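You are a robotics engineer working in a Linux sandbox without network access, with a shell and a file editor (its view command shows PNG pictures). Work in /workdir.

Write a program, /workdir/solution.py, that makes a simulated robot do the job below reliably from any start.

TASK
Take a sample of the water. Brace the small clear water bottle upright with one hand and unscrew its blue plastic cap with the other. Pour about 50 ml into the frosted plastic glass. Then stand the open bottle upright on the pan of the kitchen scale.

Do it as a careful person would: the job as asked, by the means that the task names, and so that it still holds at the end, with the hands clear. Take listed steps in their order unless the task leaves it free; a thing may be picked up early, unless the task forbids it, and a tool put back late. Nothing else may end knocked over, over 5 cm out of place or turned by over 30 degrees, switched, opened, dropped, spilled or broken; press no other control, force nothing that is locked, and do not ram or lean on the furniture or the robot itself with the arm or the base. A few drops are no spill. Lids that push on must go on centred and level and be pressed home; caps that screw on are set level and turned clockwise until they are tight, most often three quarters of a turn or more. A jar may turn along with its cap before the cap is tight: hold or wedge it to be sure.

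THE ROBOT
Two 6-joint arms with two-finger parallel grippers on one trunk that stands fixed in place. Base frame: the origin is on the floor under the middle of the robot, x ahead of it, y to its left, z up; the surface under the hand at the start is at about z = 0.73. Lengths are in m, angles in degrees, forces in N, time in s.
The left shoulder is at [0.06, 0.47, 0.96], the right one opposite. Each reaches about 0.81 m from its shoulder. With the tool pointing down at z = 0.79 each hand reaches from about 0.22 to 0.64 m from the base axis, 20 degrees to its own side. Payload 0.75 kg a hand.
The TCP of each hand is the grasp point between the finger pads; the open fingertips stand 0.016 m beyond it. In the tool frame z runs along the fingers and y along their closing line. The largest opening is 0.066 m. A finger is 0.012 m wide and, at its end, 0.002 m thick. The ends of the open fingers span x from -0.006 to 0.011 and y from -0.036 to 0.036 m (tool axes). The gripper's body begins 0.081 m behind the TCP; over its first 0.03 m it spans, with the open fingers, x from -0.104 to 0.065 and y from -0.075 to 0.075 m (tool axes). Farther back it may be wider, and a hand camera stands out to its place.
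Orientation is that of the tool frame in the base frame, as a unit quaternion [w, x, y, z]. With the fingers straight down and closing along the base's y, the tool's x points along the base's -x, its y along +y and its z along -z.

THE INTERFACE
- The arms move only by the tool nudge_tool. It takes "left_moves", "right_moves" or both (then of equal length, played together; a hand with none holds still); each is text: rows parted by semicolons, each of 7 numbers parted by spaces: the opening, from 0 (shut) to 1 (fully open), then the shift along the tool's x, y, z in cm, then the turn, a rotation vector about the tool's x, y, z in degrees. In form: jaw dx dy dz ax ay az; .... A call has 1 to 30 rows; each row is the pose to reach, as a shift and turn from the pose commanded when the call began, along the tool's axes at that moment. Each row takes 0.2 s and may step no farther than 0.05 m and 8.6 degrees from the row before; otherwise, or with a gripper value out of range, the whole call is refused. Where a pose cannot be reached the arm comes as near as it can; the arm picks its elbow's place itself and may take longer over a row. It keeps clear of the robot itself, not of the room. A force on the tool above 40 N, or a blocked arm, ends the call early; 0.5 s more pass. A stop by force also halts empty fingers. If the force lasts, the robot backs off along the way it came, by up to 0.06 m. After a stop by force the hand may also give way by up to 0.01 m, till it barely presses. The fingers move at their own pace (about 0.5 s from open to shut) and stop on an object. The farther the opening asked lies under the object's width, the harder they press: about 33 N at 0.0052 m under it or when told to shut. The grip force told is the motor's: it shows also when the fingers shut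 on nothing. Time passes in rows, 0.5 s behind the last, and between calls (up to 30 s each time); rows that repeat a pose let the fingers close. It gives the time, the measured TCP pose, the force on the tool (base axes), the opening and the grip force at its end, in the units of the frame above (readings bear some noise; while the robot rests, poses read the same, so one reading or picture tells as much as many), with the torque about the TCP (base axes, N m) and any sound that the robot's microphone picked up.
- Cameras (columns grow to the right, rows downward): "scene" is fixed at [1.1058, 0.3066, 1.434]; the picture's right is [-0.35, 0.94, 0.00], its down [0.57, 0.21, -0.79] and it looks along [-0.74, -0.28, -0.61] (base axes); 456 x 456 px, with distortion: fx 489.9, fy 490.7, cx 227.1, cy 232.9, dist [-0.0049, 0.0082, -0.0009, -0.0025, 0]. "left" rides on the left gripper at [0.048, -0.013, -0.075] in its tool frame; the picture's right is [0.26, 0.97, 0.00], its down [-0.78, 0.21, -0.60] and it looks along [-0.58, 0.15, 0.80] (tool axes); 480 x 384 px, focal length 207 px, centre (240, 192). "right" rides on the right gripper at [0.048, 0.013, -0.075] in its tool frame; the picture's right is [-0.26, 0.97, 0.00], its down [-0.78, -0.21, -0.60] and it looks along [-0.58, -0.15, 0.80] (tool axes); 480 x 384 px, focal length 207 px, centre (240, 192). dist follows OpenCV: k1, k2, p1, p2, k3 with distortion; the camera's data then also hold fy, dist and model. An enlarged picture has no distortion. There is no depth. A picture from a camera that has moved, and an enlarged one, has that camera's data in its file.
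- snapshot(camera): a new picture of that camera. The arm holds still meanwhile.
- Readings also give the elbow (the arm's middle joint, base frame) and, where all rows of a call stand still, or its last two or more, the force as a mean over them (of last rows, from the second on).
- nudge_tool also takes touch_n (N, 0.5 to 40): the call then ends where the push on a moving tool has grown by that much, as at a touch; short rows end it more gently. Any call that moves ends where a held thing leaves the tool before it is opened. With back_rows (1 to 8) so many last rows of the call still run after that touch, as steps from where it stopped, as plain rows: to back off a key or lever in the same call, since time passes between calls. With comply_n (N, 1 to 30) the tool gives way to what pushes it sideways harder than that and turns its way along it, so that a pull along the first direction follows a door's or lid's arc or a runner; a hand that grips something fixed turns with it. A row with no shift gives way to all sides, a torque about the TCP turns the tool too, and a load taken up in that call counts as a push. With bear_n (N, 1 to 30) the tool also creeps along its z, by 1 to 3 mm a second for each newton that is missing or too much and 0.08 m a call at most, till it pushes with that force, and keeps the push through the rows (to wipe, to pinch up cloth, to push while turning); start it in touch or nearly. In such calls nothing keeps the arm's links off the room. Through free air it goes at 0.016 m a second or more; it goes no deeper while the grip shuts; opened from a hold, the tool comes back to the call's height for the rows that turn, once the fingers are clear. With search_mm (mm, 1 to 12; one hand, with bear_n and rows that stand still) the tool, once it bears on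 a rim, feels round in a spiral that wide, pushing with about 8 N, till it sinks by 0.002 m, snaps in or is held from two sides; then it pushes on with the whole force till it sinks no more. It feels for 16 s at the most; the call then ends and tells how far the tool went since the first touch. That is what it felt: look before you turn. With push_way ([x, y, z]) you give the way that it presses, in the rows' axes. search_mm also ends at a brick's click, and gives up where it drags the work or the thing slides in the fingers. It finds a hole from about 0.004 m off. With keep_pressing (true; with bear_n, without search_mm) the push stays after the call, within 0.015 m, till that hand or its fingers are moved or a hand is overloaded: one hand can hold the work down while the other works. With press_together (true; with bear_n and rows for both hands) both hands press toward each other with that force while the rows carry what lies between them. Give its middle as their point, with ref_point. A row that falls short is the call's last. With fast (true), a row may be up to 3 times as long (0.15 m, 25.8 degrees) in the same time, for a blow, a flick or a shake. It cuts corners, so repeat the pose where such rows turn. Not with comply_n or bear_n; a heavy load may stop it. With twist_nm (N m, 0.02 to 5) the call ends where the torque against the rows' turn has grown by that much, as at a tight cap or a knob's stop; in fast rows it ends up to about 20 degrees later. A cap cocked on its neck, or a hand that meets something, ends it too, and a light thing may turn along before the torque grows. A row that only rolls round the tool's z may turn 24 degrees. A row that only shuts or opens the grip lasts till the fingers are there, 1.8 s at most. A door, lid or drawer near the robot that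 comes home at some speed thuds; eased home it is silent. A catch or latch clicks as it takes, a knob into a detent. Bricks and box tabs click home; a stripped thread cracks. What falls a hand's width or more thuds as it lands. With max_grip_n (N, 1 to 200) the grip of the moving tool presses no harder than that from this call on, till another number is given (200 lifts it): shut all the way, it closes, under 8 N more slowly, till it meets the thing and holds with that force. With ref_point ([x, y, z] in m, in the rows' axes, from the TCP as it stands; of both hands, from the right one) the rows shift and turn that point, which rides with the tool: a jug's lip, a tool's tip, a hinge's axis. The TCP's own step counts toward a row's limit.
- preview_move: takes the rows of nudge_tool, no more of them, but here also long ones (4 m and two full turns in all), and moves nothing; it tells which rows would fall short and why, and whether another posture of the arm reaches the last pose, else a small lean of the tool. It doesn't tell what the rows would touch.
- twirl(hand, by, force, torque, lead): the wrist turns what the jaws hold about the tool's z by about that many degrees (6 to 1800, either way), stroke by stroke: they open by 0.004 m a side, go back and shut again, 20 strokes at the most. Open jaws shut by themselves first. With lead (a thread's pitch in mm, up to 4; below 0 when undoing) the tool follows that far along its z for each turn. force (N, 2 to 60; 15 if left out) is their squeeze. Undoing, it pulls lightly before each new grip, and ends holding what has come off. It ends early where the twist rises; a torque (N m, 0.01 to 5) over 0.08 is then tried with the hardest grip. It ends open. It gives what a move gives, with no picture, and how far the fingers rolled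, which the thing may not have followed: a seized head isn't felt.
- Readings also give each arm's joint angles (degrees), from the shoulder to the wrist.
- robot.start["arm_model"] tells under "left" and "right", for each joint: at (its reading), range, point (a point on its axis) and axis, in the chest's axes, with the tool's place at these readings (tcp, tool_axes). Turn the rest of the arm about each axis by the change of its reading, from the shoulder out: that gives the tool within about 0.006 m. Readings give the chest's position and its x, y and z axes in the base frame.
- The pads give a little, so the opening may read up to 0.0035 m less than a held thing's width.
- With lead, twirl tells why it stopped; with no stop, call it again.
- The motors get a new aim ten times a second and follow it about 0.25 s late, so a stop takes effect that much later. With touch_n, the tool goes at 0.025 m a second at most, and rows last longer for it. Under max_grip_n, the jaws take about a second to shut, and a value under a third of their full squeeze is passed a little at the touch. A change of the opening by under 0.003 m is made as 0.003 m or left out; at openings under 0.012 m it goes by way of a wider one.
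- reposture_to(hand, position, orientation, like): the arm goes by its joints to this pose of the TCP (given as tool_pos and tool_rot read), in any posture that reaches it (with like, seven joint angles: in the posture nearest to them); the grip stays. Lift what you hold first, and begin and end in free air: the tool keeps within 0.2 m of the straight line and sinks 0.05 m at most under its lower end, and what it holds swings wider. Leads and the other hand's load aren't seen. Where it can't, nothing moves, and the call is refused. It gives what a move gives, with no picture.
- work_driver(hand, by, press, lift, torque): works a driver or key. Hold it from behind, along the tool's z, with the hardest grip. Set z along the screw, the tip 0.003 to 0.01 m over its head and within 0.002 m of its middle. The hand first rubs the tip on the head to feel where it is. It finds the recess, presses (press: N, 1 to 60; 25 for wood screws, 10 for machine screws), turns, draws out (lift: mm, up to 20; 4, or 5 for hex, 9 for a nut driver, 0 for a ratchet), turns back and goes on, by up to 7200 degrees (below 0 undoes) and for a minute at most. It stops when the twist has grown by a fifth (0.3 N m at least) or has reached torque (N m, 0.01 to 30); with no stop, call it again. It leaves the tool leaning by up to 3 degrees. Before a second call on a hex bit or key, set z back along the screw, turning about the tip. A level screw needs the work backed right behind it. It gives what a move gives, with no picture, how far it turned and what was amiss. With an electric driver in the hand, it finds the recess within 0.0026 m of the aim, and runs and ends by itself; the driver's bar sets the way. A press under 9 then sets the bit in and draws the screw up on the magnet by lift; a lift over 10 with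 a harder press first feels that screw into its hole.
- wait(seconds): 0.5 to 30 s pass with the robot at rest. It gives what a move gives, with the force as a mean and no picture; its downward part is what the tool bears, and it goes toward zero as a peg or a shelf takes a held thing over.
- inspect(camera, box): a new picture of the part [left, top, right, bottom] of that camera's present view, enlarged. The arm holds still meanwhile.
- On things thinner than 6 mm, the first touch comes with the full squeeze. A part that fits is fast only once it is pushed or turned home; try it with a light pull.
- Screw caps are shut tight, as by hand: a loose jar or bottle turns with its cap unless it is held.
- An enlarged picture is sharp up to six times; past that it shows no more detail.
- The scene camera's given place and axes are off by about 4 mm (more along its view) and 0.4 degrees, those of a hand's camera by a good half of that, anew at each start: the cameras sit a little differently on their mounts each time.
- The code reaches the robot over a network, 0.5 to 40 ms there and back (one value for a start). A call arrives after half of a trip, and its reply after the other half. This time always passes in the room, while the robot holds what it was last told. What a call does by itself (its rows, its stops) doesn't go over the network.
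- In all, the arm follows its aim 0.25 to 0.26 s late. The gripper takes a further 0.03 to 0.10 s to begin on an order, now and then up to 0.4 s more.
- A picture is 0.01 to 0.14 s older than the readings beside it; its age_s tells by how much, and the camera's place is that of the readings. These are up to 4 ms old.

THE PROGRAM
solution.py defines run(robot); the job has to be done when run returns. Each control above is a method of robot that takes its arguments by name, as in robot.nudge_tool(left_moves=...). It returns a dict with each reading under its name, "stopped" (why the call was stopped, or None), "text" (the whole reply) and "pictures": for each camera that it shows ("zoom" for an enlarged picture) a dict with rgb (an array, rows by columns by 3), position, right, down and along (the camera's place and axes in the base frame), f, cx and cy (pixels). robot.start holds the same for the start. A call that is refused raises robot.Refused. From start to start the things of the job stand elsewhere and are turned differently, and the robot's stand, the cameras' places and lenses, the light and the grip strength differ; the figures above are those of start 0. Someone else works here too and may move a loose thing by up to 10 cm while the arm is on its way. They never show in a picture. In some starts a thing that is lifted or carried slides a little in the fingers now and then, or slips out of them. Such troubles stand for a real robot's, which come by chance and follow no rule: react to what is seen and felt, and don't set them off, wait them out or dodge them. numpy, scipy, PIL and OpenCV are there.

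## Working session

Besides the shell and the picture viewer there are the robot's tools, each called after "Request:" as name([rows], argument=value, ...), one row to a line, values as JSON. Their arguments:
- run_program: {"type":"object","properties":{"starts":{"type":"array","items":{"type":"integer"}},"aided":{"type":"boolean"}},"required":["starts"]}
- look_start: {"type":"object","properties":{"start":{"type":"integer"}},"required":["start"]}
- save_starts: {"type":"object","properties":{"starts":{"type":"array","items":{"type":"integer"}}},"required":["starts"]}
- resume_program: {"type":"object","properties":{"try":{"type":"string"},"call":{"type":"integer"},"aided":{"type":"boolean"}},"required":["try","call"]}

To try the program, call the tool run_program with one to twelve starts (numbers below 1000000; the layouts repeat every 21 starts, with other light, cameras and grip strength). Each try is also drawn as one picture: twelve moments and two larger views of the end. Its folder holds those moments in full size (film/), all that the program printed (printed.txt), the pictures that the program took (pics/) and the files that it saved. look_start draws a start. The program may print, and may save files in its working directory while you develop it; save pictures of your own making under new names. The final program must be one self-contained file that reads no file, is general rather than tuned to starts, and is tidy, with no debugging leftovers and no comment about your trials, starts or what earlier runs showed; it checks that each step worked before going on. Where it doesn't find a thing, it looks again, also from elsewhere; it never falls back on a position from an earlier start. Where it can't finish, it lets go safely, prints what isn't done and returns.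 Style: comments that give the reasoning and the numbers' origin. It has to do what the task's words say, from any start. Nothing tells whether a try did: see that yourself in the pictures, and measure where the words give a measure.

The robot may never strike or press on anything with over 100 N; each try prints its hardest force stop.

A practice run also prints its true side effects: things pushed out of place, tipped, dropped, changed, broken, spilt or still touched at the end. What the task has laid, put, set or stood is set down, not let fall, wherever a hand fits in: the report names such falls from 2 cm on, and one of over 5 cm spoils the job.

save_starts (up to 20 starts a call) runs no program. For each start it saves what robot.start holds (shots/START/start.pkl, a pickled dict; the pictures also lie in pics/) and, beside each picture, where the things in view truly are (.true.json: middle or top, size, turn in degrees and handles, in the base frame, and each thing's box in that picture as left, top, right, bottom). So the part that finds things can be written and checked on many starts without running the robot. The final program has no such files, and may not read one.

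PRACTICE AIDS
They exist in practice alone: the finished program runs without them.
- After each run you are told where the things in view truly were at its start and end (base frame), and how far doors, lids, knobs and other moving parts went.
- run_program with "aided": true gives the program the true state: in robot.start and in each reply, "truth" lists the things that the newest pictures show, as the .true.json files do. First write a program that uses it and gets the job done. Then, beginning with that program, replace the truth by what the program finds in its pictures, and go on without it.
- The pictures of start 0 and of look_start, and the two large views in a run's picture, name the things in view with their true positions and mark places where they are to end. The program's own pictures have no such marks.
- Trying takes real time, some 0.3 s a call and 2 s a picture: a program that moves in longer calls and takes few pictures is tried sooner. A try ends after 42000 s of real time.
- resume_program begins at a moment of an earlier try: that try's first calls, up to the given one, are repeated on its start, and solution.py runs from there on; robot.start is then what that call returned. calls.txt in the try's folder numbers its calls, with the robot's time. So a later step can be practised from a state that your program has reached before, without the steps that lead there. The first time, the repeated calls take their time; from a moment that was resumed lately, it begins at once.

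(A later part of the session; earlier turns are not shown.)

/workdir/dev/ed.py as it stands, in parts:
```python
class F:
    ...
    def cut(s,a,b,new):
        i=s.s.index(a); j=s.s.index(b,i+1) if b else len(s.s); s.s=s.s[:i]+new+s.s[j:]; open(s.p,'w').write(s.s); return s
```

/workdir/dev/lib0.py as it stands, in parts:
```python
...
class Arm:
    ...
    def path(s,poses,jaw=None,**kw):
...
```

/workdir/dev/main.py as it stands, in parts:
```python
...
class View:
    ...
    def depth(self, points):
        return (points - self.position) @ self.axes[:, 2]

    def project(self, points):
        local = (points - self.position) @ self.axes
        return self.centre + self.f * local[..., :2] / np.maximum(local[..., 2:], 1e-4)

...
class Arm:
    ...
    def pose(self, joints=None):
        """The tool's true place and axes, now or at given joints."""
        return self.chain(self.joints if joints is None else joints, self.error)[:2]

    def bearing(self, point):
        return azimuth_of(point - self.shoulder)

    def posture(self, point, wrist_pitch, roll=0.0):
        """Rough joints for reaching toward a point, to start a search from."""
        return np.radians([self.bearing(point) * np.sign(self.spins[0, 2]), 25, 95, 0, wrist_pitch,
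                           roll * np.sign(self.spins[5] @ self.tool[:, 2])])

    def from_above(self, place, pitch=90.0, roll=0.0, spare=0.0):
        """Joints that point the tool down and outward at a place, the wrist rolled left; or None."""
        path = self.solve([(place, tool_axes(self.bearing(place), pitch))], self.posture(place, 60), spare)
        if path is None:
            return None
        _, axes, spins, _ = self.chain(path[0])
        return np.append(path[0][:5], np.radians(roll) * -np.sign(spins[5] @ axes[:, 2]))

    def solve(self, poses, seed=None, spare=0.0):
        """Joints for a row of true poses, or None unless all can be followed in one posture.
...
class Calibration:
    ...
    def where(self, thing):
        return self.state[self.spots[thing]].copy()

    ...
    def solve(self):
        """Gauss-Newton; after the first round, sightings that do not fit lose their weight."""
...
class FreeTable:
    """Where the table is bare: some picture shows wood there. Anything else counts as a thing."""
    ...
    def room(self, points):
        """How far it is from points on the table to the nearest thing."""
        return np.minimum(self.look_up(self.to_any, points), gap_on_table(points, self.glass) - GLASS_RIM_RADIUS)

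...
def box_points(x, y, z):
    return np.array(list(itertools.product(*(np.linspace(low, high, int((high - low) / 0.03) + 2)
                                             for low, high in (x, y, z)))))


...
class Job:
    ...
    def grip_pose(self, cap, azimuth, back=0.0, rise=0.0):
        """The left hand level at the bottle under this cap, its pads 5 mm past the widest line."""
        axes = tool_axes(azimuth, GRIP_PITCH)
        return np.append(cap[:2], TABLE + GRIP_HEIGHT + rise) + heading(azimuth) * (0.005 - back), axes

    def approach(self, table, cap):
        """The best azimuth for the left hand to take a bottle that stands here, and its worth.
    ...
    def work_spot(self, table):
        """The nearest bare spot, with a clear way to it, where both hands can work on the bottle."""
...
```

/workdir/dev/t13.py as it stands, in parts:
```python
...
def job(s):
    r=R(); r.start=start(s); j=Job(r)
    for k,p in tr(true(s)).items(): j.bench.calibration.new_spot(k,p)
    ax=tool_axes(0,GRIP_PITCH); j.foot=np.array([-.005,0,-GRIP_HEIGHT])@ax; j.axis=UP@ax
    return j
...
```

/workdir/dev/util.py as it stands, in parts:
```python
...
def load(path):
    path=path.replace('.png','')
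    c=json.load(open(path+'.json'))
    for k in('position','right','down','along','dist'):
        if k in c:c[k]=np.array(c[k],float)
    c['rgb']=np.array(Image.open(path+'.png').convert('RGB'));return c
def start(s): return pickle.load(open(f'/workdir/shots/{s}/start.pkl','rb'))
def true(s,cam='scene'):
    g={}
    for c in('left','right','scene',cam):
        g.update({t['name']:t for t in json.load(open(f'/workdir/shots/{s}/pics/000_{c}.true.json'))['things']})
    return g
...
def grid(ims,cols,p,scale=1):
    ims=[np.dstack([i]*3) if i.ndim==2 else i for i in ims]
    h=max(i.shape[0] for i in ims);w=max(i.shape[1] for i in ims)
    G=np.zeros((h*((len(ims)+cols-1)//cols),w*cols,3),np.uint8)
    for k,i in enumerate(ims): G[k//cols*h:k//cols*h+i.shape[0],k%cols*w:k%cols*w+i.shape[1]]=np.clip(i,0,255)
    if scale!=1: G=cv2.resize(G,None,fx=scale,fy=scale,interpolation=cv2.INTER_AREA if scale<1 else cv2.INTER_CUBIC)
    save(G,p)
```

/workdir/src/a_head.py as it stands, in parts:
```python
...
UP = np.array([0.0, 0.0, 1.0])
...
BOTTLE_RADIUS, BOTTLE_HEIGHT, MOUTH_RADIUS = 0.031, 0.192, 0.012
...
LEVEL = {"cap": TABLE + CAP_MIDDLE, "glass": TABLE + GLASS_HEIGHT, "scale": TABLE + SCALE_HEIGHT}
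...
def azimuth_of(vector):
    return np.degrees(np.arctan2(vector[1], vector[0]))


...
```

```bash
cd /workdir && cat dev/wrap.py dev/ed.py dev/util.py dev/t13.py dev/t14.py dev/build.sh dev/mont.py dev/t11.py; ls; ls runs 2>/dev/null | tail -30
```

```text
# ======================= development only =======================
import pickle, traceback, sys
np.set_printoptions(suppress=True,precision=4,linewidth=220)
DEV={'truth':{}, 'views':[], 'job':None}
LOG=open('log.txt','w')
def log(*a): print(*a,file=LOG,flush=True)
def mm(v): return np.round(np.asarray(v)*1000,1)
_call=Bench.call
def call(self,control,**k):
    r=_call(self,control,**k); DEV['n']=DEV.get('n',0)+1; 
    if 'time_s' in r: DEV['last']=r
    for t in r.get('truth',[]) or []: DEV['truth'][t['name']]=dict(t,time=round(self.now,1))
    t=[l for l in r['text'].split('\n') if l and not l.startswith(('time_s','left_','right_','chest','left joints allow','right joints allow'))]
    if t and control not in('snapshot','inspect'): log('   TEXT',DEV['n'],t)
    return r
Bench.call=call
def true_of(thing):
    g=DEV['truth']
    try:
        if thing=='glass': return np.array(g['frosted plastic glass']['centre'])+[0,0,.0325]
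        if thing=='scale': return np.array(g['kitchen scale pan']['top'])
        return np.array(g['still water bottle']['centre'])+[0,0,.092]
    except KeyError: return np.full(3,np.nan)
_sight=Bench.sight
def sight(self,camera,thing,near=None,half=0.05):
    n=len(self.calibration.state); r=_sight(self,camera,thing,near,half); c=self.calibration
    log(f"#{DEV['n']} t={self.now:.1f} sight {camera} {thing} {r}",*( ['NEW' if len(c.state)>n else '','miss',np.round(np.linalg.norm(c.weigh(c.sightings[-1])[0]),1),'err',mm(self.where(thing)-true_of(thing))] if r else []))
    return r
Bench.sight=sight
def traced(cls,name,arm=False):
    f=getattr(cls,name)
    def g(self,*a,**k):
        b=self if isinstance(self,Bench) else self.bench
        if not arm: log(f"#{DEV.get('n')} t={b.now:.1f} >> {name}",*[getattr(x,'side',x) for x in a if not isinstance(x,(View,FreeTable))])
        r=f(self,*a,**k)
        if arm:
            log(f"#{DEV.get('n')} t={b.now:.1f}   {self.side[0]}.{name} at {mm(self.pose()[0]).round()} off {mm(self.off_aim())} dq {np.degrees(self.joints-self.aim).round(1)} sag {np.degrees(self.sag).round(1)} gap {self.gap} F {DEV['last'][self.side+'_contact_force']} q {np.degrees(self.joints).round()}")
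        else:
            t=DEV['truth'].get('still water bottle',{})
            log(f"#{DEV.get('n')} t={b.now:.1f} << {name}",r,'bottle',t.get('centre'),t.get('yaw'),t.get('tilt'),'@',t.get('time'))
        return r
    setattr(cls,name,g)
for n in('move','settle','grip','release','glide','swing'): traced(Arm,n,True)
for n in('survey','locate'): traced(Bench,n)
for n in('work_spot','take_cap','move_bottle','grip_bottle','unscrew','lay_cap_down','plan_pour','bring_to_glass','stand_on_scale'): traced(Job,n)
_fl=fit_label
def fit_label(view,guess):
    r=_fl(view,guess); t=DEV['truth'].get('still water bottle',{}); log('LABEL',DEV['n'],mm(r[0]-guess),'in cam',mm((r[0]-guess)@view.axes),round(r[1],2)); DEV['views'].append(('label',view,guess,r)); return r
_play=Arm.play
def play(self,path,free=True):
    b=self.joints; s=self.sag.copy()
    try: _play(self,path,free)
    finally: DEV.setdefault('plays',[]).append((self.side,b,np.array(path),s,self.way.copy(),self.joints,free,self.gap))
Arm.play=play
def held(job,tag):
    """left picture plus, when aided, the bottle's true place against where it is believed"""
    v=job.bench.snapshot('left'); t=DEV['truth'].get('still water bottle')
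    if job.foot is None: return
    p,R=job.left.pose(); mid=p+R@(job.foot+.096*job.axis); a=R@job.axis
    log('HELD',tag,'#',DEV['n'],'gap',job.left.gap,*(['true-believed',mm(np.array(t['centre'])-mid),'in tool',mm((np.array(t['centre'])-mid)@R),'tilt',t['tilt'],'believed',np.degrees(np.arccos(a[2])).round(1)] if t else []))
    DEV['views'].append((tag,v,(p,R),job.foot,job.axis,t))
def after(name):
    f=getattr(Job,name)
    def g(self,*a,**k):
        r=f(self,*a,**k); held(self,name); return r
    setattr(Job,name,g)
for n in('brace','unscrew','carry'): after(n)
_run=run
def run(robot):
    for t in robot.start.get('truth',[]) or []: DEV['truth'][t['name']]=t
    try: _run(robot)
    finally:
        pickle.dump([(t,v.__dict__,*r) for t,v,*r in DEV['views']],open('views.pkl','wb')); pickle.dump(DEV.get('plays'),open('plays.pkl','wb'))
class F:
    def __init__(s,n): s.p='/workdir/src/'+n+'.py' if '/' not in n else n; s.s=open(s.p).read()
    def rep(s,a,b,n=1):
        assert s.s.count(a)==n,(a,s.s.count(a)); s.s=s.s.replace(a,b); open(s.p,'w').write(s.s); return s
    def cut(s,a,b,new):
        i=s.s.index(a); j=s.s.index(b,i+1) if b else len(s.s); s.s=s.s[:i]+new+s.s[j:]; open(s.p,'w').write(s.s); return s
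import json,pickle,numpy as np,cv2
from PIL import Image
def load(path):
    path=path.replace('.png','')
    c=json.load(open(path+'.json'))
    for k in('position','right','down','along','dist'):
        if k in c:c[k]=np.array(c[k],float)
    c['rgb']=np.array(Image.open(path+'.png').convert('RGB'));return c
def start(s): return pickle.load(open(f'/workdir/shots/{s}/start.pkl','rb'))
def true(s,cam='scene'):
    g={}
    for c in('left','right','scene',cam):
        g.update({t['name']:t for t in json.load(open(f'/workdir/shots/{s}/pics/000_{c}.true.json'))['things']})
    return g
def save(a,p): Image.fromarray(np.clip(a,0,255).astype(np.uint8)).save(p)
def grid(ims,cols,p,scale=1):
    ims=[np.dstack([i]*3) if i.ndim==2 else i for i in ims]
    h=max(i.shape[0] for i in ims);w=max(i.shape[1] for i in ims)
    G=np.zeros((h*((len(ims)+cols-1)//cols),w*cols,3),np.uint8)
    for k,i in enumerate(ims): G[k//cols*h:k//cols*h+i.shape[0],k%cols*w:k%cols*w+i.shape[1]]=np.clip(i,0,255)
    if scale!=1: G=cv2.resize(G,None,fx=scale,fy=scale,interpolation=cv2.INTER_AREA if scale<1 else cv2.INTER_CUBIC)
    save(G,p)
import sys; sys.path.insert(0,'dev')
from util import *; from main import *; from t8 import tr
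np.set_printoptions(suppress=True,precision=3,linewidth=200)
class R: pass
def job(s):
    r=R(); r.start=start(s); j=Job(r)
    for k,p in tr(true(s)).items(): j.bench.calibration.new_spot(k,p)
    ax=tool_axes(0,GRIP_PITCH); j.foot=np.array([-.005,0,-GRIP_HEIGHT])@ax; j.axis=UP@ax
    return j
if __name__=='__main__':
  for s in range(21):
    j=job(s); t=time.time()
    try: plan,q=j.plan_pour()
    except Unfinished as e: print(s,e); continue
    w=0; g=j.where('glass')
    if q is None: print(s,g[:2],np.round(plan),'NO LOOKOUT'); continue
    p,ax=j.right.pose(q); eye=p+ax@j.right.eye; mid=np.append(g[:2],TABLE+.03)
    poses=[j.pouring(plan,t) for t in(80,90,97)]; T=FreeTable(j.bench); ps=[j.pouring(plan,t) for t in(40,55,70,85,100)]; w=min(T.clearance(a+HAND@b.T) for a,b in ps)
    print(s,g[:2],np.round(plan),'fw',round(plan[0]-plan[1]+90),'worth %.3f'%w,'view az %.0f'%azimuth_of(g-eye),'bearing %.0f'%j.right.bearing(g),np.degrees(q).round(),'los',np.array([np.linalg.norm(np.cross(a+HAND@b.T-mid,unit(mid-eye)),axis=1).min() for a,b in poses]),'%.1fs'%(time.time()-t))
import sys,glob; sys.path.insert(0,'dev')
from util import *; from main import *
np.set_printoptions(suppress=True,precision=1,linewidth=200)
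def mk(d):
    v=View.__new__(View); v.__dict__.update(d); return v
def local(v,pose):
    v=copy.copy(v); p,R=pose; v.position=(v.position-p)@R; v.axes=R.T@v.axes; return v
import os
MODE=os.environ.get('M','a')
class Hold:
    def __init__(self,view,foot,axis):
        self.middle=foot+LABEL_MIDDLE*axis; self.axis=axis; self.state=np.zeros(4)
        near=view.position-self.middle; near=unit(near-axis*(near@axis)); side=np.cross(axis,near)
        a,h=np.meshgrid(np.radians(np.arange(-42,43,1.0)),np.arange(-.025,.0241,.0005))
        self.points=LABEL_RADIUS*(np.cos(a)[...,None]*near+np.sin(a)[...,None]*side)+h[...,None]*axis
        self.prints={b:self.print_of(view,view.logs(),self.state,b) for b in(3,1.2)}
    def pixels(self,view,s): return view.project(self.middle+[s[0],0,s[1]]+self.points@(rotation([0,s[2],0])@rotation(s[3]*self.axis)).T)
    def print_of(self,view,logs,s,blur):
        px=self.pixels(view,s); L=sample(logs,px); red=L[...,0]
        seen=np.all((px>1)&(px<view.size-1),-1)
        if MODE=='a': f=red
        if MODE=='b': f=cv2.morphologyEx(red,cv2.MORPH_OPEN,np.ones((1,17),np.uint8))
        if MODE=='c': f=red-L[...,2]
        if MODE=='d': f=red-.7*L[...,2]
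        f=cv2.GaussianBlur(f,(0,0),blur)
        return np.tanh((f[2:]-2*f[1:-1]+f[:-2])*blur**2/.03 if os.environ.get('D') else (f[2:]-f[:-2])*blur/.08)*seen[1:-1]
    def update(self,view):
        logs=view.logs()
        for b in(3,1.2):
            ref=self.prints[b]
            def misses(s): return (self.print_of(view,logs,s,b)-ref).ravel()
            def like(s): return np.corrcoef(self.print_of(view,logs,s,b).ravel(),ref.ravel())[0,1]
            if b==3: s=max((self.state+[d,0,t,0] for d in np.arange(-.009,.04,.0015) for t in(-.12,0,.12)),key=like)
            step=np.array([2e-4]*2+[6e-3]*2)
            s=least_squares(misses,s,jac=lambda s:np.column_stack([(misses(s+d)-misses(s-d))/(2*d.max()) for d in np.diag(step)]),x_scale=step,loss='cauchy',f_scale=.3,max_nfev=15).x
        self.state=s
        return like(s)
if __name__=='__main__':
  ims=[]
  for run in sys.argv[1:]:
    V=[x for x in pickle.load(open(f'runs/{run}/views.pkl','rb')) if x[0]!='label']; H=None; print(run)
    for tag,d,pose,foot,axis,t in V:
        v=local(mk(d),pose)
        if H is None: H=Hold(v,foot,axis); e0=(np.array(t['centre'])-pose[0])@pose[1]-foot-.096*axis
        t0=time.time(); c=H.update(v); s=H.state
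        a=pose[1]@rotation([0,s[2],0])@axis
        tag in('brace','unscrew') or print(f'  {tag:8s} c={c:.2f}',s[:2]*1000,np.degrees(s[2:]),'tilt est %.1f true %s'%(np.degrees(np.arccos(min(1,a[2]))),t['tilt']),'%.2fs'%(time.time()-t0))
        if tag in('brace','back'):
            im=v.rgb.copy(); px=H.pixels(v,s)
            for q in np.vstack([px[0],px[-1],px[:,0],px[:,-1]]): cv2.circle(im,tuple(int(x) for x in q),1,(255,0,0),-1)
            ims.append(im)
    if run=='017_start1':
        for f in sorted(glob.glob('runs/018_start1/pics/*left.png')):
            w=copy.copy(v); w.rgb=load(f)['rgb']; c=H.update(w); print(f,round(c,2),H.state[:2]*1000,np.degrees(H.state[2:]))
        im=w.rgb.copy(); px=H.pixels(v,H.state)
        for q in np.vstack([px[0],px[-1],px[:,0],px[:,-1]]): cv2.circle(im,tuple(int(x) for x in q),1,(255,0,0),-1)
        ims.append(im)
  grid(ims,4,'dev/v.png')
#!/bin/bash
cd /workdir; cat src/[a-y]_*.py > dev/main.py; cat dev/main.py "$@" > solution.py
import sys
from PIL import Image, ImageDraw
import os
def mont(files,out,cols=4,scale=1.0):
    ims=[Image.open(f).convert('RGB') for f in files]
    ims=[i.resize((int(i.width*scale),int(i.height*scale)),Image.LANCZOS) for i in ims]
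    w=max(i.width for i in ims);h=max(i.height for i in ims)
    rows=(len(ims)+cols-1)//cols
    W=Image.new('RGB',(w*min(cols,len(ims)),h*rows))
    for k,(i,f) in enumerate(zip(ims,files)):
        ImageDraw.Draw(i).text((3,3),os.path.basename(f),fill='red')
        W.paste(i,((k%cols)*w,(k//cols)*h))
    W.save(out)
if __name__=='__main__':
    mont(sys.argv[4:],sys.argv[1],int(sys.argv[2]),float(sys.argv[3]))
import sys,pickle; sys.path.insert(0,'dev')
from main import *
from util import grid
def loadseq(run):
    G,plan,seq=pickle.load(open(f'runs/{run}/pour.pkl','rb')); out=[]
    for tag,t,tilt,d,age in seq:
        v=View.__new__(View); v.__dict__.update(d); out.append((tag,t-age,tilt,v))
    return G,plan,out
if __name__=='__main__':
    G,plan,seq=loadseq(sys.argv[1]); a,b=int(sys.argv[2]),int(sys.argv[3]); ims=[]
    for k,(tag,t,tilt,v) in list(enumerate(seq))[a:b]:
        im=v.rgb.copy(); cv2.putText(im,f'{k} {tag} {t:.1f} {tilt:.1f}',(4,20),0,.7,(255,0,0),2); ims.append(im)
    grid(ims,5,'dev/v.png',float(sys.argv[4]) if len(sys.argv)>4 else .8)
dev
pics
runs
shots
solution.py
src
start0
006_start4
007_start8
008_start8
009_start8
010_start8
011_start8
012_start0
012_start1
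012_start10
012_start12
012_start15
012_start19
012_start2
012_start3
012_start5
012_start6
012_start7
012_start9
013_start0
013_start8
014_start8
015_start0
015_start8
016_start0
016_start8
017_start0
017_start1
017_start7
017_start8
018_start1
```

```bash
cd /workdir && cat > dev/t15.py <<'E'
import sys; sys.path.insert(0,'dev')
from t13 import *
for s in map(int,sys.argv[1:]) if len(sys.argv)>1 else range(21):
    j=job(s); T=FreeTable(j.bench); cap=j.where('cap'); t=time.time()
    a=j.approach(T,cap)
    print(s,'cap',cap[:2],'glass',j.where('glass')[:2],'scale',j.where('scale')[:2],'approach',a,'R',j.right.from_above(cap+UP*.09,spare=6) is not None,end=' ')
    if a[0] is None:
        try: sp=j.work_spot(T); print('spot',sp[:2],j.approach(T,sp),'%.1fs'%(time.time()-t))
        except Unfinished as e: print(e)
    else: print()
E
dev/build.sh dev/wrap.py dev/pour0.py; python3 dev/t15.py; tail -20 runs/017_start7/log.txt
```

```text
0 cap [ 0.479 -0.165] glass [0.501 0.269] scale [0.66  0.118] approach (None, -inf) R True spot [ 0.445 -0.125] (np.float64(-57.09236190201573), np.float64(0.026295050994188204)) 0.2s
1 cap [ 0.576 -0.134] glass [0.492 0.242] scale [0.66  0.118] approach (None, -inf) R False there is no free spot where both hands reach the bottle
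2 cap [0.403 0.024] glass [0.393 0.204] scale [0.61  0.118] approach (None, -inf) R False spot [ 0.445 -0.125] (np.float64(-57.08357694539681), 0.028) 0.2s
3 cap [ 0.563 -0.117] glass [0.376 0.169] scale [0.61  0.118] approach (None, -inf) R False spot [ 0.445 -0.125] (np.float64(-57.090364545678), 0.028) 0.0s
4 cap [ 0.422 -0.141] glass [0.452 0.172] scale [0.61  0.068] approach (np.float64(-59.343419404591245), np.float64(0.026040491964731183)) R True 
5 cap [ 0.523 -0.162] glass [0.394 0.16 ] scale [0.66  0.118] approach (None, -inf) R False spot [ 0.445 -0.125] (np.float64(-57.09715318689331), 0.028) 0.0s
6 cap [ 0.515 -0.133] glass [0.387 0.165] scale [0.61  0.118] approach (None, -inf) R False spot [ 0.37 -0.15] (np.float64(-73.43125184399352), 0.026000000000000002) 0.1s
7 cap [ 0.453 -0.029] glass [0.357 0.   ] scale [0.61  0.068] approach (None, -inf) R False there is no free spot where both hands reach the bottle
8 cap [ 0.37  -0.118] glass [0.464 0.132] scale [0.61  0.118] approach (np.float64(-72.22058354917337), 0.026000000000000002) R True 
9 cap [ 0.437 -0.057] glass [0.348 0.144] scale [0.61  0.168] approach (None, -inf) R False there is no free spot where both hands reach the bottle
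10 cap [0.335 0.016] glass [0.353 0.18 ] scale [0.61  0.118] approach (None, -inf) R False spot [ 0.42  -0.125] (np.float64(-58.83839971173485), np.float64(0.021763683698515557)) 0.3s
11 cap [ 0.342 -0.067] glass [0.441 0.177] scale [0.61  0.068] approach (np.float64(-82.29864562580826), 0.024) R True 
12 cap [ 0.397 -0.067] glass [0.362 0.029] scale [0.61  0.068] approach (None, -inf) R True there is no free spot where both hands reach the bottle
13 cap [ 0.466 -0.17 ] glass [0.419 0.054] scale [0.61  0.068] approach (None, -inf) R True spot [ 0.295 -0.175] (np.float64(-89.97339792244745), 0.024) 0.3s
14 cap [ 0.431 -0.112] glass [0.36  0.031] scale [0.61  0.068] approach (None, -inf) R True there is no free spot where both hands reach the bottle
15 cap [ 0.537 -0.165] glass [0.326 0.076] scale [0.61  0.068] approach (None, -inf) R False there is no free spot where both hands reach the bottle
16 cap [ 0.356 -0.112] glass [0.365 0.202] scale [0.61  0.118] approach (np.float64(-73.03469716587063), np.float64(0.025007496623941937)) R True 
17 cap [ 0.339 -0.116] glass [0.455 0.156] scale [0.61  0.068] approach (np.float64(-84.54424473806056), 0.024) R True 
18 cap [ 0.317 -0.115] glass [0.395 0.131] scale [0.61  0.068] approach (np.float64(-86.28333599833336), np.float64(0.011152717840427099)) R True 
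19 cap [ 0.546 -0.194] glass [ 0.452 -0.067] scale [0.61  0.068] approach (None, -inf) R False spot [ 0.32  -0.175] (np.float64(-88.05323996416017), 0.024) 0.2s
20 cap [ 0.458 -0.02 ] glass [0.462 0.113] scale [0.66  0.118] approach (None, -inf) R False spot [ 0.32  -0.125] (np.float64(-96.38779983726296), np.float64(0.013999999552965164)) 0.1s
#37 t=40.2 << survey None bottle [0.453, -0.029, 0.826] -159.0 0 @ 40.2
#37 t=40.2 >> survey right 3
#39 t=49.3   r.glide at [ 368.  -65. 1025.] off [ 0.7 -2.5 -4.8] dq [-0.2  0.1  0.7  0.  -0.  -0.1] sag [ 0.1 -0.9 -0.9  0.   0.1  0.1] gap 0.0661 F [-18.4, -23.5, -11.1] q [ 53.  34.  47.   0. 100. -90.]
#41 t=49.5 sight scene cap True  miss 0.7 err [-4.5 -6.3  0.3]
#42 t=49.6 sight right cap True  miss 0.0 err [-4.2 -6.   0.3]
#43 t=49.7 sight scene glass True  miss 0.6 err [-3.8 -4.9 -0.2]
#44 t=49.9 sight right glass True  miss 0.5 err [-5.4 -6.1 -0.3]
#45 t=52.1   r.glide at [ 526.  -95. 1025.] off [ 0.1  2.3 -2.1] dq [ 0.2  0.5 -0.4 -0.2  0.   0.3] sag [-0.  -1.2 -0.6  0.   0.1 -0.2] gap 0.0661 F [-0.7, 0.0, 5.3] q [  38.   35.   48.   -0.   72. -135.]
#47 t=52.3 sight scene cap True  miss 0.6 err [-6.1 -7.9  0.4]
#48 t=52.4 sight right cap True  miss 0.5 err [-1.8 -5.   0.3]
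#49 t=52.5 sight scene glass True  miss 0.6 err [-1.4 -4.1 -0.1]
#50 t=52.6 sight right glass True  miss 0.2 err [-1.4 -4.1 -0.1]
#52 t=61.8   r.glide at [ 330. -114. 1030.] off [ 0.7 -0.4  1.6] dq [-0.1 -0.1 -0.2 -0.   0.2 -0.4] sag [ 0.  -1.2 -0.4  0.  -0.1  0.1] gap 0.0661 F [12.9, 14.4, 4.7] q [ 53.   2.  97.   0.  56. 135.]
#54 t=62.0 sight scene cap True  miss 0.7 err [-2.  -5.1  0.3]
#55 t=62.1 sight right cap True  miss 0.6 err [-2.4 -6.2  0.3]
#56 t=62.2 sight scene glass True  miss 0.7 err [-2.  -5.3 -0.2]
#57 t=62.3 sight right glass True  miss 1.0 err [-1.6 -4.8 -0.2]
#59 t=71.1   r.glide at [ 188. -741. 1053.] off [1.6 0.6 2.9] dq [ 0.2 -0.4 -0.1  0.2 -0.1  0. ] sag [-0.1 -0.8 -0.3 -0.1  0.   0. ] gap 0.0661 F [7.3, -13.0, 4.2] q [-65. -12. 103.   3.  87.   0.]
#59 t=71.1 << survey None bottle [0.453, -0.029, 0.826] -159.0 0 @ 71.1
#59 t=71.1 >> work_spot
```

Request:
look_start(start=7)

```text
time_s: 0.0
left_tool_pos: [0.3233, 0.1449, 1.0283]
left_tool_rot: [-0.004, 0.0, 1.0, 0.004]
left_contact_force: [-0.1, -1.0, 0.1]
left_torque: [0.01, 0.0, 0.02]
left_finger_gap: 0.0661
left_finger_force: 0.0
left_joint angles: [51.0, 12.0, 0.0, 80.5, 0.0, 88.1, 50.9]
left_elbow: [0.136, 0.376, 1.2411]
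right_tool_pos: [0.3114, -0.1686, 1.0538]
right_tool_rot: [-0.004, 0.0, 1.0, -0.004]
right_contact_force: [0.3, 0.6, 0.6]
right_torque: [-0.05, 0.06, 0.0]
right_finger_gap: 0.0661
right_finger_force: 0.1
right_joint angles: [50.2, 6.9, 0.0, 82.6, 0.0, 91.2, 50.1]
right_elbow: [0.1211, -0.3971, 1.2511]
chest position: [-0.0, -0.0001, 0.9599]
chest axes: [[1.0, -0.0002, 0.0], [0.0002, 1.0, 0.0], [0.0, 0.0, 1.0]]
pictures: runs/019_start7/pics/000_scene.png, runs/019_start7/pics/000_right.png, runs/019_start7/pics/000_left.png
```

View /workdir/runs/019_start7/pics/000_scene.png

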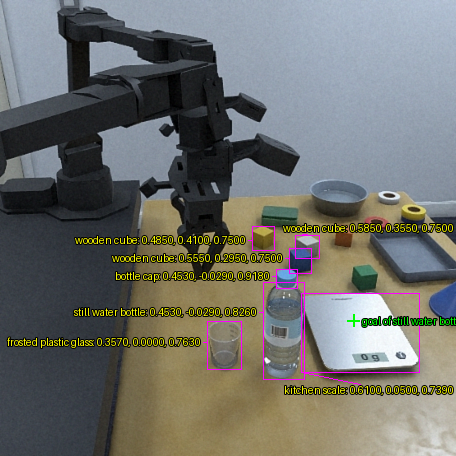

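```bash
cd /workdir && cat > dev/t16.py <<'E'
import sys; sys.path.insert(0,'dev')
from t13 import *
# map of spots: which constraints fail
s=int(sys.argv[1]); j=job(s); T=FreeTable(j.bench); cap=j.where('cap')
print('cap',cap,'glass',j.where('glass'))
xs=np.arange(.25,.6,.025); ys=np.arange(.1,-.36,-.025)
print('      ',' '.join('%5.3f'%x for x in xs))
for y in ys:
    row=[]
    for x in xs:
        sp=np.array([x,y,LEVEL['cap']]); c=''
        c+='R' if j.right.from_above(sp+UP*.09,spare=6) is not None else '.'
        L=any(j.left.solve([j.grip_pose(sp,az,b) for b in(0,.045,.09)]+[j.grip_pose(sp,az,rise=.1),j.grip_pose(sp,az,.14,.2)],j.left.posture(sp,-50),spare=10) for az in j.left.bearing(sp)+np.array([0,10,-10,20,-20,30,-30]))
        c+='L' if L else '.'
        c+='f' if T.room(sp)>BOTTLE_RADIUS+.035 else '.'
        way=T.room(np.linspace(cap,sp,30)); c+='w' if way.min()>min(BOTTLE_RADIUS+.02,way[0]-.003) else '.'
        c+='A' if c[:2]=='RL' and j.approach(T,sp)[0] is not None else '.'
        row.append(c)
    print('%6.3f'%y,' '.join(row))
E
python3 dev/t16.py 7
```

```text
cap [ 0.453 -0.029  0.918] glass [0.357 0.    0.795]
       0.250 0.275 0.300 0.325 0.350 0.375 0.400 0.425 0.450 0.475 0.500 0.525 0.550 0.575
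 0.100 .Lf.. .Lf.. .Lf.. .Lf.. .Lf.. .Lf.. .Lf.. .L... .L... .L... .L... .L... .L... .L...
 0.075 .Lf.. .Lf.. .L... .L... .L... .L... .L... .L... .L... .L... .L... .L... .L... .L...
 0.050 .Lf.. .Lf.. .L... .L... .L... .L... .L... .L... .L... .L... .L... .L... .L... .L...
 0.025 RLf.. RL..A RL..A .L... .L... .L... .L... .L... .L... .L... .L... .L... .L... .L...
 0.000 RLf.. RL..A RL..A RL..A .L... .L... .L... .L... .L... .L... .L... .L... .L... .L...
-0.025 RLf.. RL..A RL..A RL..A RL..A RL..A .L... .L... .Lfw. .L.w. .L... .L... .L... .....
-0.050 RLf.. RLf.. RL... RL... RL... RL... RL... .L.w. .Lfw. .L.w. .L... .L... ..... .....
-0.075 RLf.. RLf.. RL... RL... RL... RL... RL.w. RLfw. .Lfw. .Lfw. .L.w. ..... ..... .....
-0.100 RLf.. RLf.. RLf.. RLf.. RLf.. RLfw. RLfw. RLfw. RLfw. .Lfw. ..fw. ...w. ..... .....
-0.125 RLf.. RLf.. RLf.. RLfw. RLfw. RLfw. RLfw. RLfw. RLfw. R.fw. ..fw. ..fw. ..fw. ..f..
-0.150 RL... RLf.. RLfw. RLfw. RLfw. RLfw. RLfw. R.fw. R.fw. R.fw. R..w. ...w. ...w. ..fw.
-0.175 RL... RLfw. RLfw. RLfw. RLfw. R.fw. R.fw. R..w. R.... R..w. R.... R.... ..... .....
-0.200 RL... RLfw. RLfw. R.fw. R.fw. R.fw. R..w. R.... R.... R.... R.... R.... ..... .....
-0.225 R.... R.fw. R.fw. R.fw. R.fw. R.fw. R.... R.... R.... R.... R.... R.... R.... .....
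-0.250 R.... R.fw. R.fw. R.fw. R.fw. R.fw. R.... R.... R.... R.... R.... R.... R.... .....
-0.275 R..w. R.fw. R.fw. R.fw. R.fw. R.fw. R.... R.... R.... R.... R.... R.... R.... R....
-0.300 R..w. R.fw. R.fw. R.fw. R.fw. R.f.. R.f.. R.... R.... R.... R.... R.... R.... R....
-0.325 R.fw. R.fw. R.fw. R.fw. R.fw. R.f.. R.... R.... R.... R.... R.... R.... R.... R....
-0.350 R.fw. R.fw. R.fw. R.fw. R.fw. R.... R.... R.... R.... R.... R.... R.... R.... R.f..
```

```bash
cd /workdir && ls runs/017_start8/film | head -20; python3 - <<'E'
from PIL import Image
import glob
fs=sorted(glob.glob('runs/017_start8/film/*'))
print(Image.open(fs[0]).size)
E
python3 dev/mont.py dev/v.png 3 1.0 $(ls runs/017_start8/film/* | sed -n '5,10p')
```

```text
00_0s.png
01_15s.png
02_28s.png
03_50s.png
04_63s.png
05_79s.png
06_92s.png
07_114s.png
08_130s.png
09_153s.png
10_171s.png
11_194s.png
(640, 400)
```

View /workdir/dev/v.png

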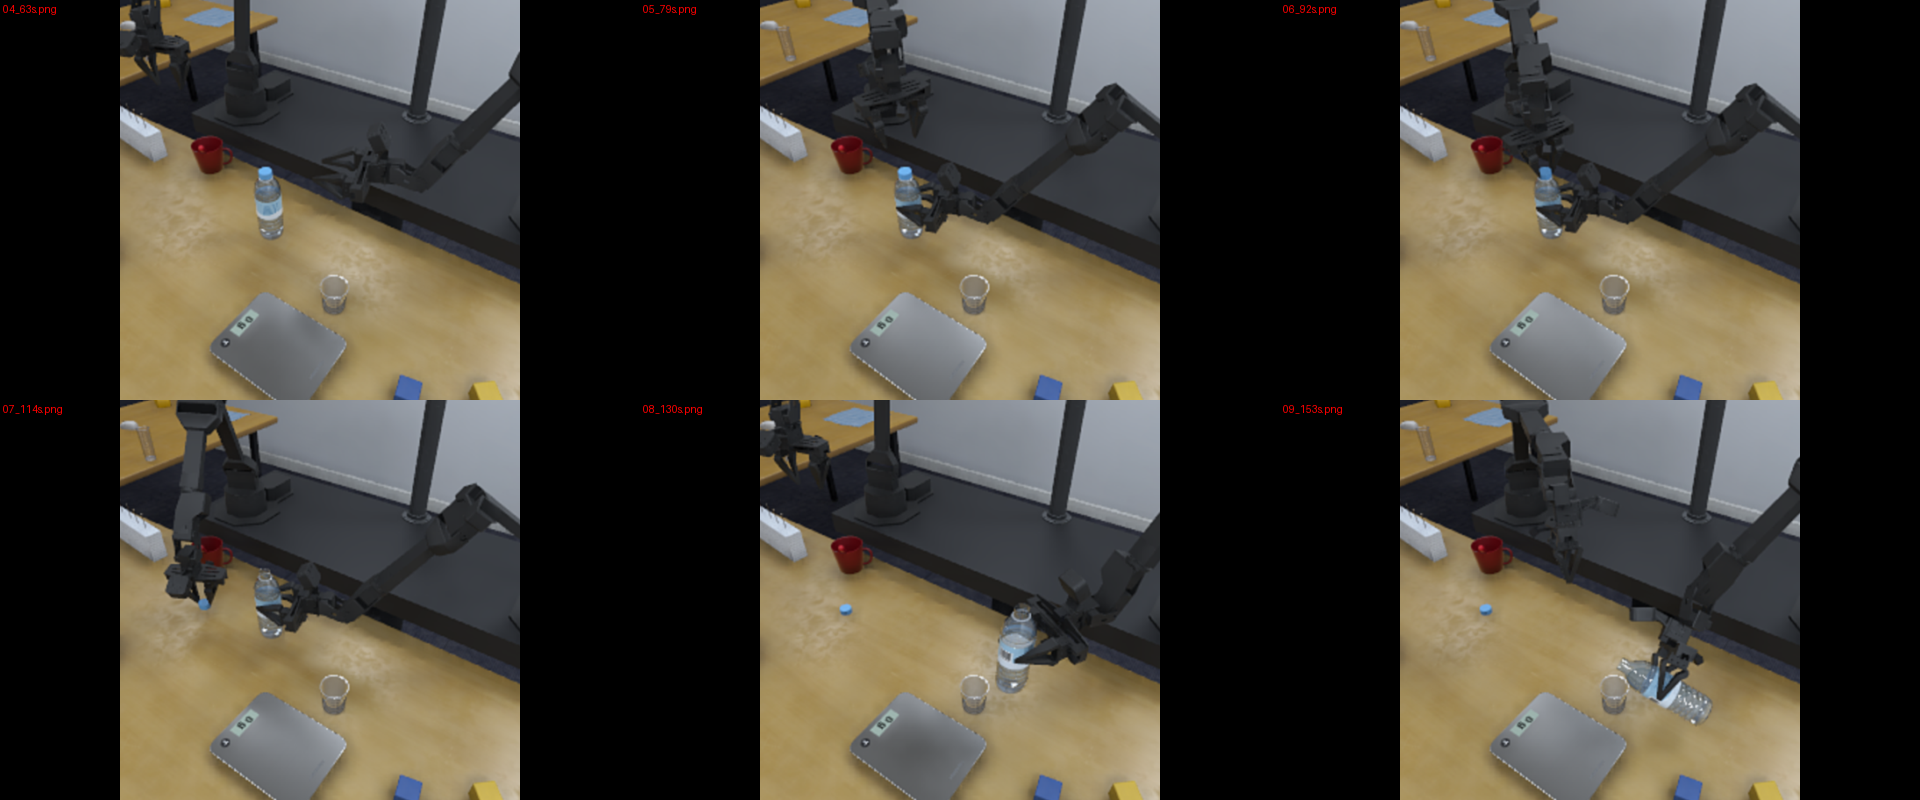

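```bash
cd /workdir && cat > dev/t17.py <<'E'
import sys; sys.path.insert(0,'dev')
from t13 import *
BOX={'rail':((-.025,.025),(-.075,.075),(-.111,-.081)),'cam':((.025,.068),(-.03,.03),(-.111,-.07)),'br':((-.104,-.025),(-.03,.03),(-.135,-.081)),'wr':((-.035,.035),(-.04,.04),(-.24,-.111))}
ims=[]
for s in map(int,sys.argv[1:]):
    j=job(s); v=j.bench.first['scene']; 
    for arm in (j.left,j.right):
        p,R=arm.pose(); c=v.project(p-R[:,2]*.09); r=int(.17*v.f/v.depth(p)); k=440/(2*r)
        M=np.array([[k,0,220-k*(c[0]-.5)],[0,k,220-k*(c[1]-.5)]]); im=cv2.warpAffine(np.uint8(255*(v.rgb/255.)**.55),M,(440,440),flags=cv2.INTER_CUBIC)
        for (n,b),col in zip(BOX.items(),((255,0,0),(0,255,0),(0,0,255),(255,255,0))):
            P=np.array(list(itertools.product(*b))); px=(v.project(p+P@R.T)-c)*k+220
            for a in range(8):
                for d in(1,2,4):
                    if not a&d: cv2.line(im,tuple(int(x) for x in px[a]),tuple(int(x) for x in px[a|d]),col,1)
        cv2.putText(im,f'{s} {arm.side} az{azimuth_of(v.position-p):.0f}',(4,20),0,.6,(255,0,0),2); ims.append(im)
grid(ims,4,'dev/v.png')
E
python3 - <<'E'
import sys; sys.path.insert(0,'/workdir/dev')
from util import *
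for s in range(40):
    p=np.array(start(s)['pictures']['scene']['position']); d=p-[.35,0,1.1]; print(s,round(np.degrees(np.arctan2(d[1],d[0]))),round(np.degrees(np.arctan2(d[2],np.hypot(*d[:2])))),end=' | ')
E
```

```text
0 22 22 | 1 -30 26 | 2 51 24 | 3 -80 24 | 4 51 34 | 5 33 33 | 6 -65 34 | 7 -94 21 | 8 36 28 | 9 -56 21 | 10 -26 38 | 11 55 24 | 12 -83 46 | 13 52 46 | 14 -42 45 | 15 37 48 | 16 54 43 | 17 41 45 | 18 43 36 | 19 53 21 | 20 91 28 | 21 67 43 | 22 -45 26 | 23 28 24 | 24 62 29 | 25 24 36 | 26 -100 24 | 27 -27 36 | 28 73 35 | 29 35 36 | 30 78 23 | 31 -49 29 | 32 -63 28 | 33 -9 41 | 34 32 40 | 35 27 38 | 36 -8 35 | 37 -57 34 | 38 34 35 | 39 -84 28 | 
```

```bash
cd /workdir && python3 dev/t17.py 7 20 0 26
```

```text
(no output)
```

View /workdir/dev/v.png

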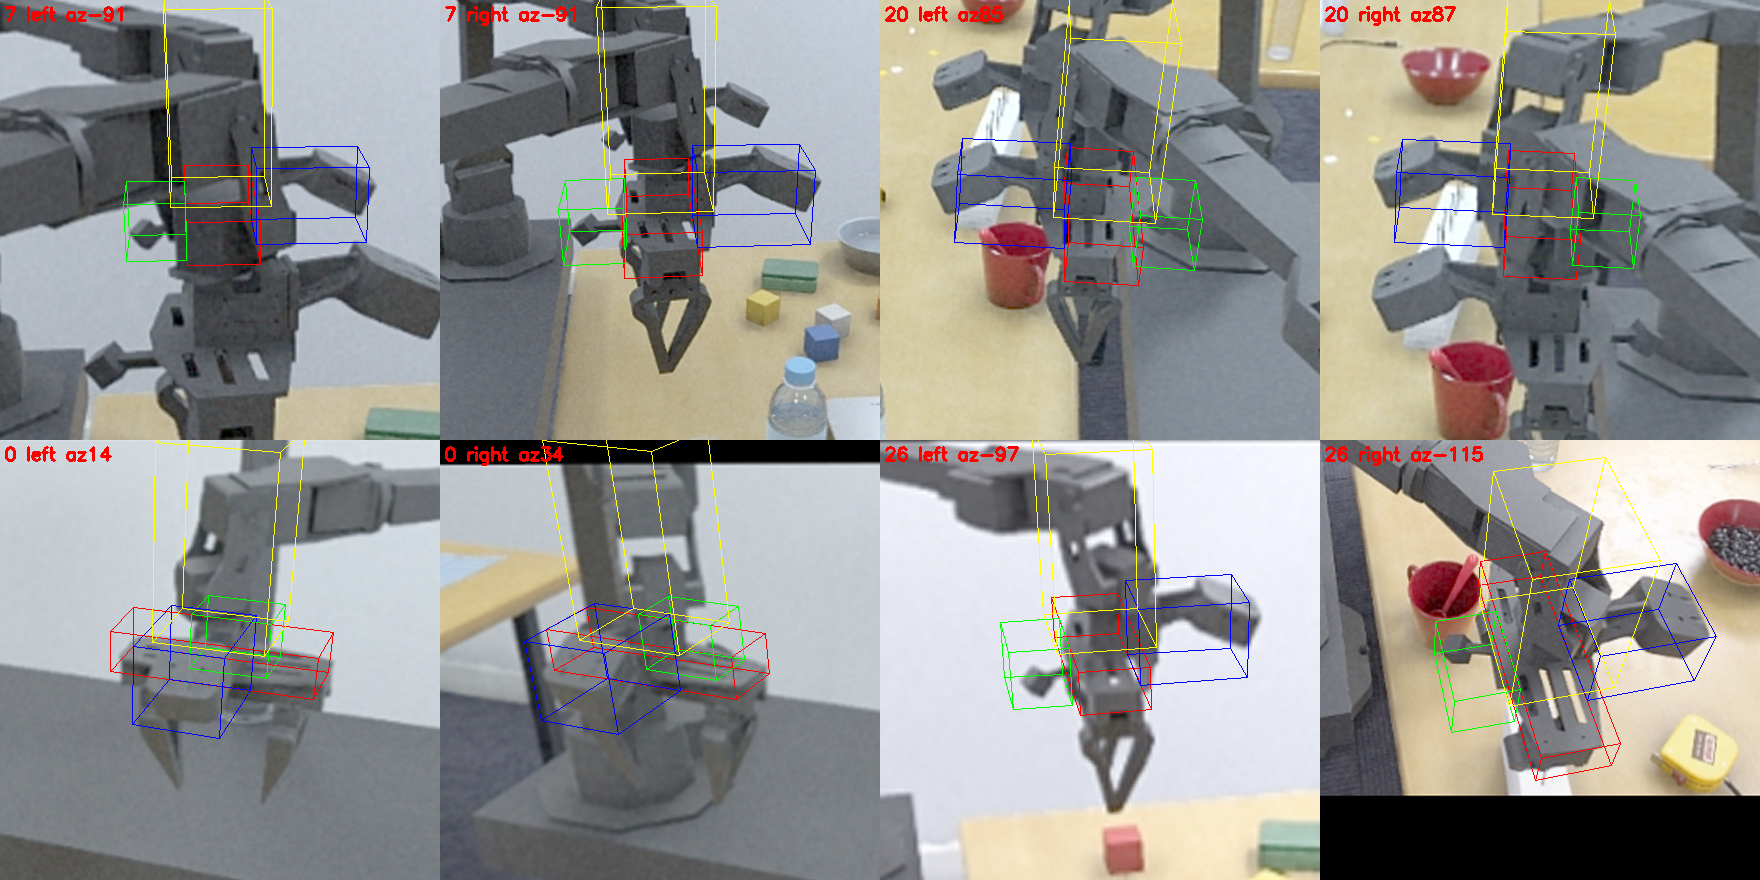

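```bash
cd /workdir && python3 - <<'E'
import sys; sys.path.insert(0,'dev')
from ed import F
F('e_bench').cut('# Fingers, their rail',None,'''# Fingers, their rail, the camera, the bracket that stands out opposite, and the wrist, in tool axes.
HAND = np.vstack([box_points((-0.012, 0.012), (-0.05, 0.05), (-0.06, 0.016)),
                  box_points((-0.026, 0.026), (-0.075, 0.075), (-0.111, -0.06)),
                  box_points((0.026, 0.065), (-0.026, 0.026), (-0.1, -0.07)),
                  box_points((-0.104, -0.04), (-0.03, 0.03), (-0.135, -0.081)),
                  box_points((-0.035, 0.035), (-0.04, 0.04), (-0.24, -0.13))])


''')
E
dev/build.sh dev/wrap.py dev/pour0.py; python3 dev/t15.py | sed 's/np.float64//g'; python3 dev/t16.py 7 | head -16
```

```text
0 cap [ 0.479 -0.165] glass [0.501 0.269] scale [0.66  0.118] approach (None, -inf) R True spot [ 0.445 -0.125] ((-57.09236190201573), 0.028) 0.1s
1 cap [ 0.576 -0.134] glass [0.492 0.242] scale [0.66  0.118] approach (None, -inf) R False there is no free spot where both hands reach the bottle
2 cap [0.403 0.024] glass [0.393 0.204] scale [0.61  0.118] approach (None, -inf) R False spot [ 0.395 -0.075] ((-68.4095142682375), 0.026000000000000002) 0.2s
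3 cap [ 0.563 -0.117] glass [0.376 0.169] scale [0.61  0.118] approach (None, -inf) R False spot [ 0.445 -0.125] ((-57.090364545678), 0.028) 0.0s
4 cap [ 0.422 -0.141] glass [0.452 0.172] scale [0.61  0.068] approach ((-59.343419404591245), 0.028) R True 
5 cap [ 0.523 -0.162] glass [0.394 0.16 ] scale [0.66  0.118] approach (None, -inf) R False spot [ 0.445 -0.125] ((-57.09715318689331), 0.028) 0.1s
6 cap [ 0.515 -0.133] glass [0.387 0.165] scale [0.61  0.118] approach (None, -inf) R False spot [ 0.42  -0.125] ((-58.8200340054641), (0.026410144659056778)) 0.1s
7 cap [ 0.453 -0.029] glass [0.357 0.   ] scale [0.61  0.068] approach (None, -inf) R False spot [ 0.32  -0.175] ((-78.04251747170593), (0.013636985633291828)) 0.1s
8 cap [ 0.37  -0.118] glass [0.464 0.132] scale [0.61  0.118] approach ((-72.22058354917337), 0.026000000000000002) R True 
9 cap [ 0.437 -0.057] glass [0.348 0.144] scale [0.61  0.168] approach (None, -inf) R False spot [ 0.445 -0.125] ((-57.1059362737426), (0.018360215049544992)) 0.3s
10 cap [0.335 0.016] glass [0.353 0.18 ] scale [0.61  0.118] approach (None, -inf) R False spot [ 0.42  -0.125] ((-58.83839971173485), (0.026493230502584897)) 0.4s
11 cap [ 0.342 -0.067] glass [0.441 0.177] scale [0.61  0.068] approach ((-82.29864562580826), 0.024) R True 
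12 cap [ 0.397 -0.067] glass [0.362 0.029] scale [0.61  0.068] approach (None, -inf) R True spot [ 0.32  -0.175] ((-78.04251747170593), (0.013636985633291828)) 0.2s
13 cap [ 0.466 -0.17 ] glass [0.419 0.054] scale [0.61  0.068] approach (None, -inf) R True spot [ 0.295 -0.175] ((-89.97339792244745), 0.024) 0.4s
14 cap [ 0.431 -0.112] glass [0.36  0.031] scale [0.61  0.068] approach (None, -inf) R True spot [ 0.32  -0.175] ((-78.03795714061975), (0.013622817536146388)) 0.3s
15 cap [ 0.537 -0.165] glass [0.326 0.076] scale [0.61  0.068] approach (None, -inf) R False spot [ 0.445 -0.125] ((-57.08597097340979), (0.015810424074468574)) 0.3s
16 cap [ 0.356 -0.112] glass [0.365 0.202] scale [0.61  0.118] approach ((-73.03469716587063), 0.026000000000000002) R True 
17 cap [ 0.339 -0.116] glass [0.455 0.156] scale [0.61  0.068] approach ((-84.54424473806056), 0.024) R True 
18 cap [ 0.317 -0.115] glass [0.395 0.131] scale [0.61  0.068] approach ((-86.28333599833336), (0.019273225294604627)) R True 
19 cap [ 0.546 -0.194] glass [ 0.452 -0.067] scale [0.61  0.068] approach (None, -inf) R False spot [ 0.345 -0.175] ((-76.16869227451134), (0.02450704615972491)) 0.3s
20 cap [ 0.458 -0.02 ] glass [0.462 0.113] scale [0.66  0.118] approach (None, -inf) R False spot [ 0.37  -0.075] ((-70.36052087665102), 0.026000000000000002) 0.1s
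cap [ 0.453 -0.029  0.918] glass [0.357 0.    0.795]
       0.250 0.275 0.300 0.325 0.350 0.375 0.400 0.425 0.450 0.475 0.500 0.525 0.550 0.575
 0.100 .Lf.. .Lf.. .Lf.. .Lf.. .Lf.. .Lf.. .Lf.. .L... .L... .L... .L... .L... .L... .L...
 0.075 .Lf.. .Lf.. .L... .L... .L... .L... .L... .L... .L... .L... .L... .L... .L... .L...
 0.050 .Lf.. .Lf.. .L... .L... .L... .L... .L... .L... .L... .L... .L... .L... .L... .L...
 0.025 RLf.. RL... RL..A .L... .L... .L... .L... .L... .L... .L... .L... .L... .L... .L...
 0.000 RLf.. RL..A RL..A RL..A .L... .L... .L... .L... .L... .L... .L... .L... .L... .L...
-0.025 RLf.. RL..A RL..A RL..A RL..A RL..A .L... .L... .Lfw. .L.w. .L... .L... .L... .....
-0.050 RLf.. RLf.A RL... RL... RL... RL... RL... .L.w. .Lfw. .L.w. .L... .L... ..... .....
-0.075 RLf.. RLf.A RL... RL... RL... RL... RL.w. RLfw. .Lfw. .Lfw. .L.w. ..... ..... .....
-0.100 RLf.. RLf.. RLf.. RLf.. RLf.. RLfw. RLfw. RLfw. RLfw. .Lfw. ..fw. ...w. ..... .....
-0.125 RLf.. RLf.. RLf.. RLfw. RLfw. RLfw. RLfw. RLfw. RLfw. R.fw. ..fw. ..fw. ..fw. ..f..
-0.150 RL... RLf.. RLfw. RLfw. RLfw. RLfw. RLfw. R.fw. R.fw. R.fw. R..w. ...w. ...w. ..fw.
-0.175 RL... RLfw. RLfw. RLfw. RLfw. R.fw. R.fw. R..w. R.... R..w. R.... R.... ..... .....
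-0.200 RL... RLfw. RLfw. R.fw. R.fw. R.fw. R..w. R.... R.... R.... R.... R.... ..... .....
-0.225 R.... R.fw. R.fw. R.fw. R.fw. R.fw. R.... R.... R.... R.... R.... R.... R.... .....
```

```bash
cd /workdir && python3 - <<'E'
import sys; sys.path.insert(0,'dev')
from util import *
for k,t in true(7).items(): print(k,{a:b for a,b in t.items() if a not in('name','box')})
import json
print([ (t['name'],t.get('centre')) for t in json.load(open('shots/7/pics/000_scene.true.json'))['things']])
E
nproc
```

```text
still water bottle {'centre': [0.453, -0.029, 0.826], 'size': [0.062, 0.062, 0.192], 'yaw': -159.0, 'tilt': 0, 'foot_top_z': [0.73, 0.922]}
frosted plastic glass {'centre': [0.357, 0.0, 0.763], 'size': [0.058, 0.058, 0.066], 'yaw': 53.0, 'tilt': 0, 'foot_top_z': [0.73, 0.796]}
kitchen scale pan {'top': [0.61, 0.068, 0.748], 'size': [0.146, 0.14], 'yaw': 0.0}
bottle cap {'centre': [0.453, -0.029, 0.918], 'size': [0.03, 0.03, 0.016], 'yaw': -159.0, 'tilt': 0, 'foot_top_z': [0.91, 0.925]}
wooden cube {'centre': [0.585, 0.355, 0.75], 'size': [0.04, 0.04, 0.04], 'yaw': -63.0, 'tilt': 0, 'foot_top_z': [0.73, 0.77]}
plastic spoon {'centre': [0.267, -0.496, 0.785], 'size': [0.133, 0.033, 0.016], 'yaw': -149.0, 'tilt': 52, 'foot_top_z': [0.727, 0.843]}
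kitchen scale {'centre': [0.61, 0.05, 0.739], 'size': [0.17, 0.22, 0.018], 'yaw': 0.0, 'tilt': 0, 'foot_top_z': [0.73, 0.748]}
large plastic mug {'centre': [0.251, -0.49, 0.773], 'size': [0.119, 0.09, 0.085], 'yaw': 120.0, 'tilt': 0, 'foot_top_z': [0.73, 0.815]}
[('still water bottle', [0.453, -0.029, 0.826]), ('frosted plastic glass', [0.357, 0.0, 0.763]), ('kitchen scale pan', None), ('bottle cap', [0.453, -0.029, 0.918]), ('wooden cube', [0.555, 0.295, 0.75]), ('plastic spoon', [0.267, -0.496, 0.785]), ('kitchen scale', [0.61, 0.05, 0.739]), ('wooden cube', [0.485, 0.41, 0.75]), ('wooden cube', [0.585, 0.355, 0.75]), ('large plastic mug', [0.251, -0.49, 0.773])]
2
```

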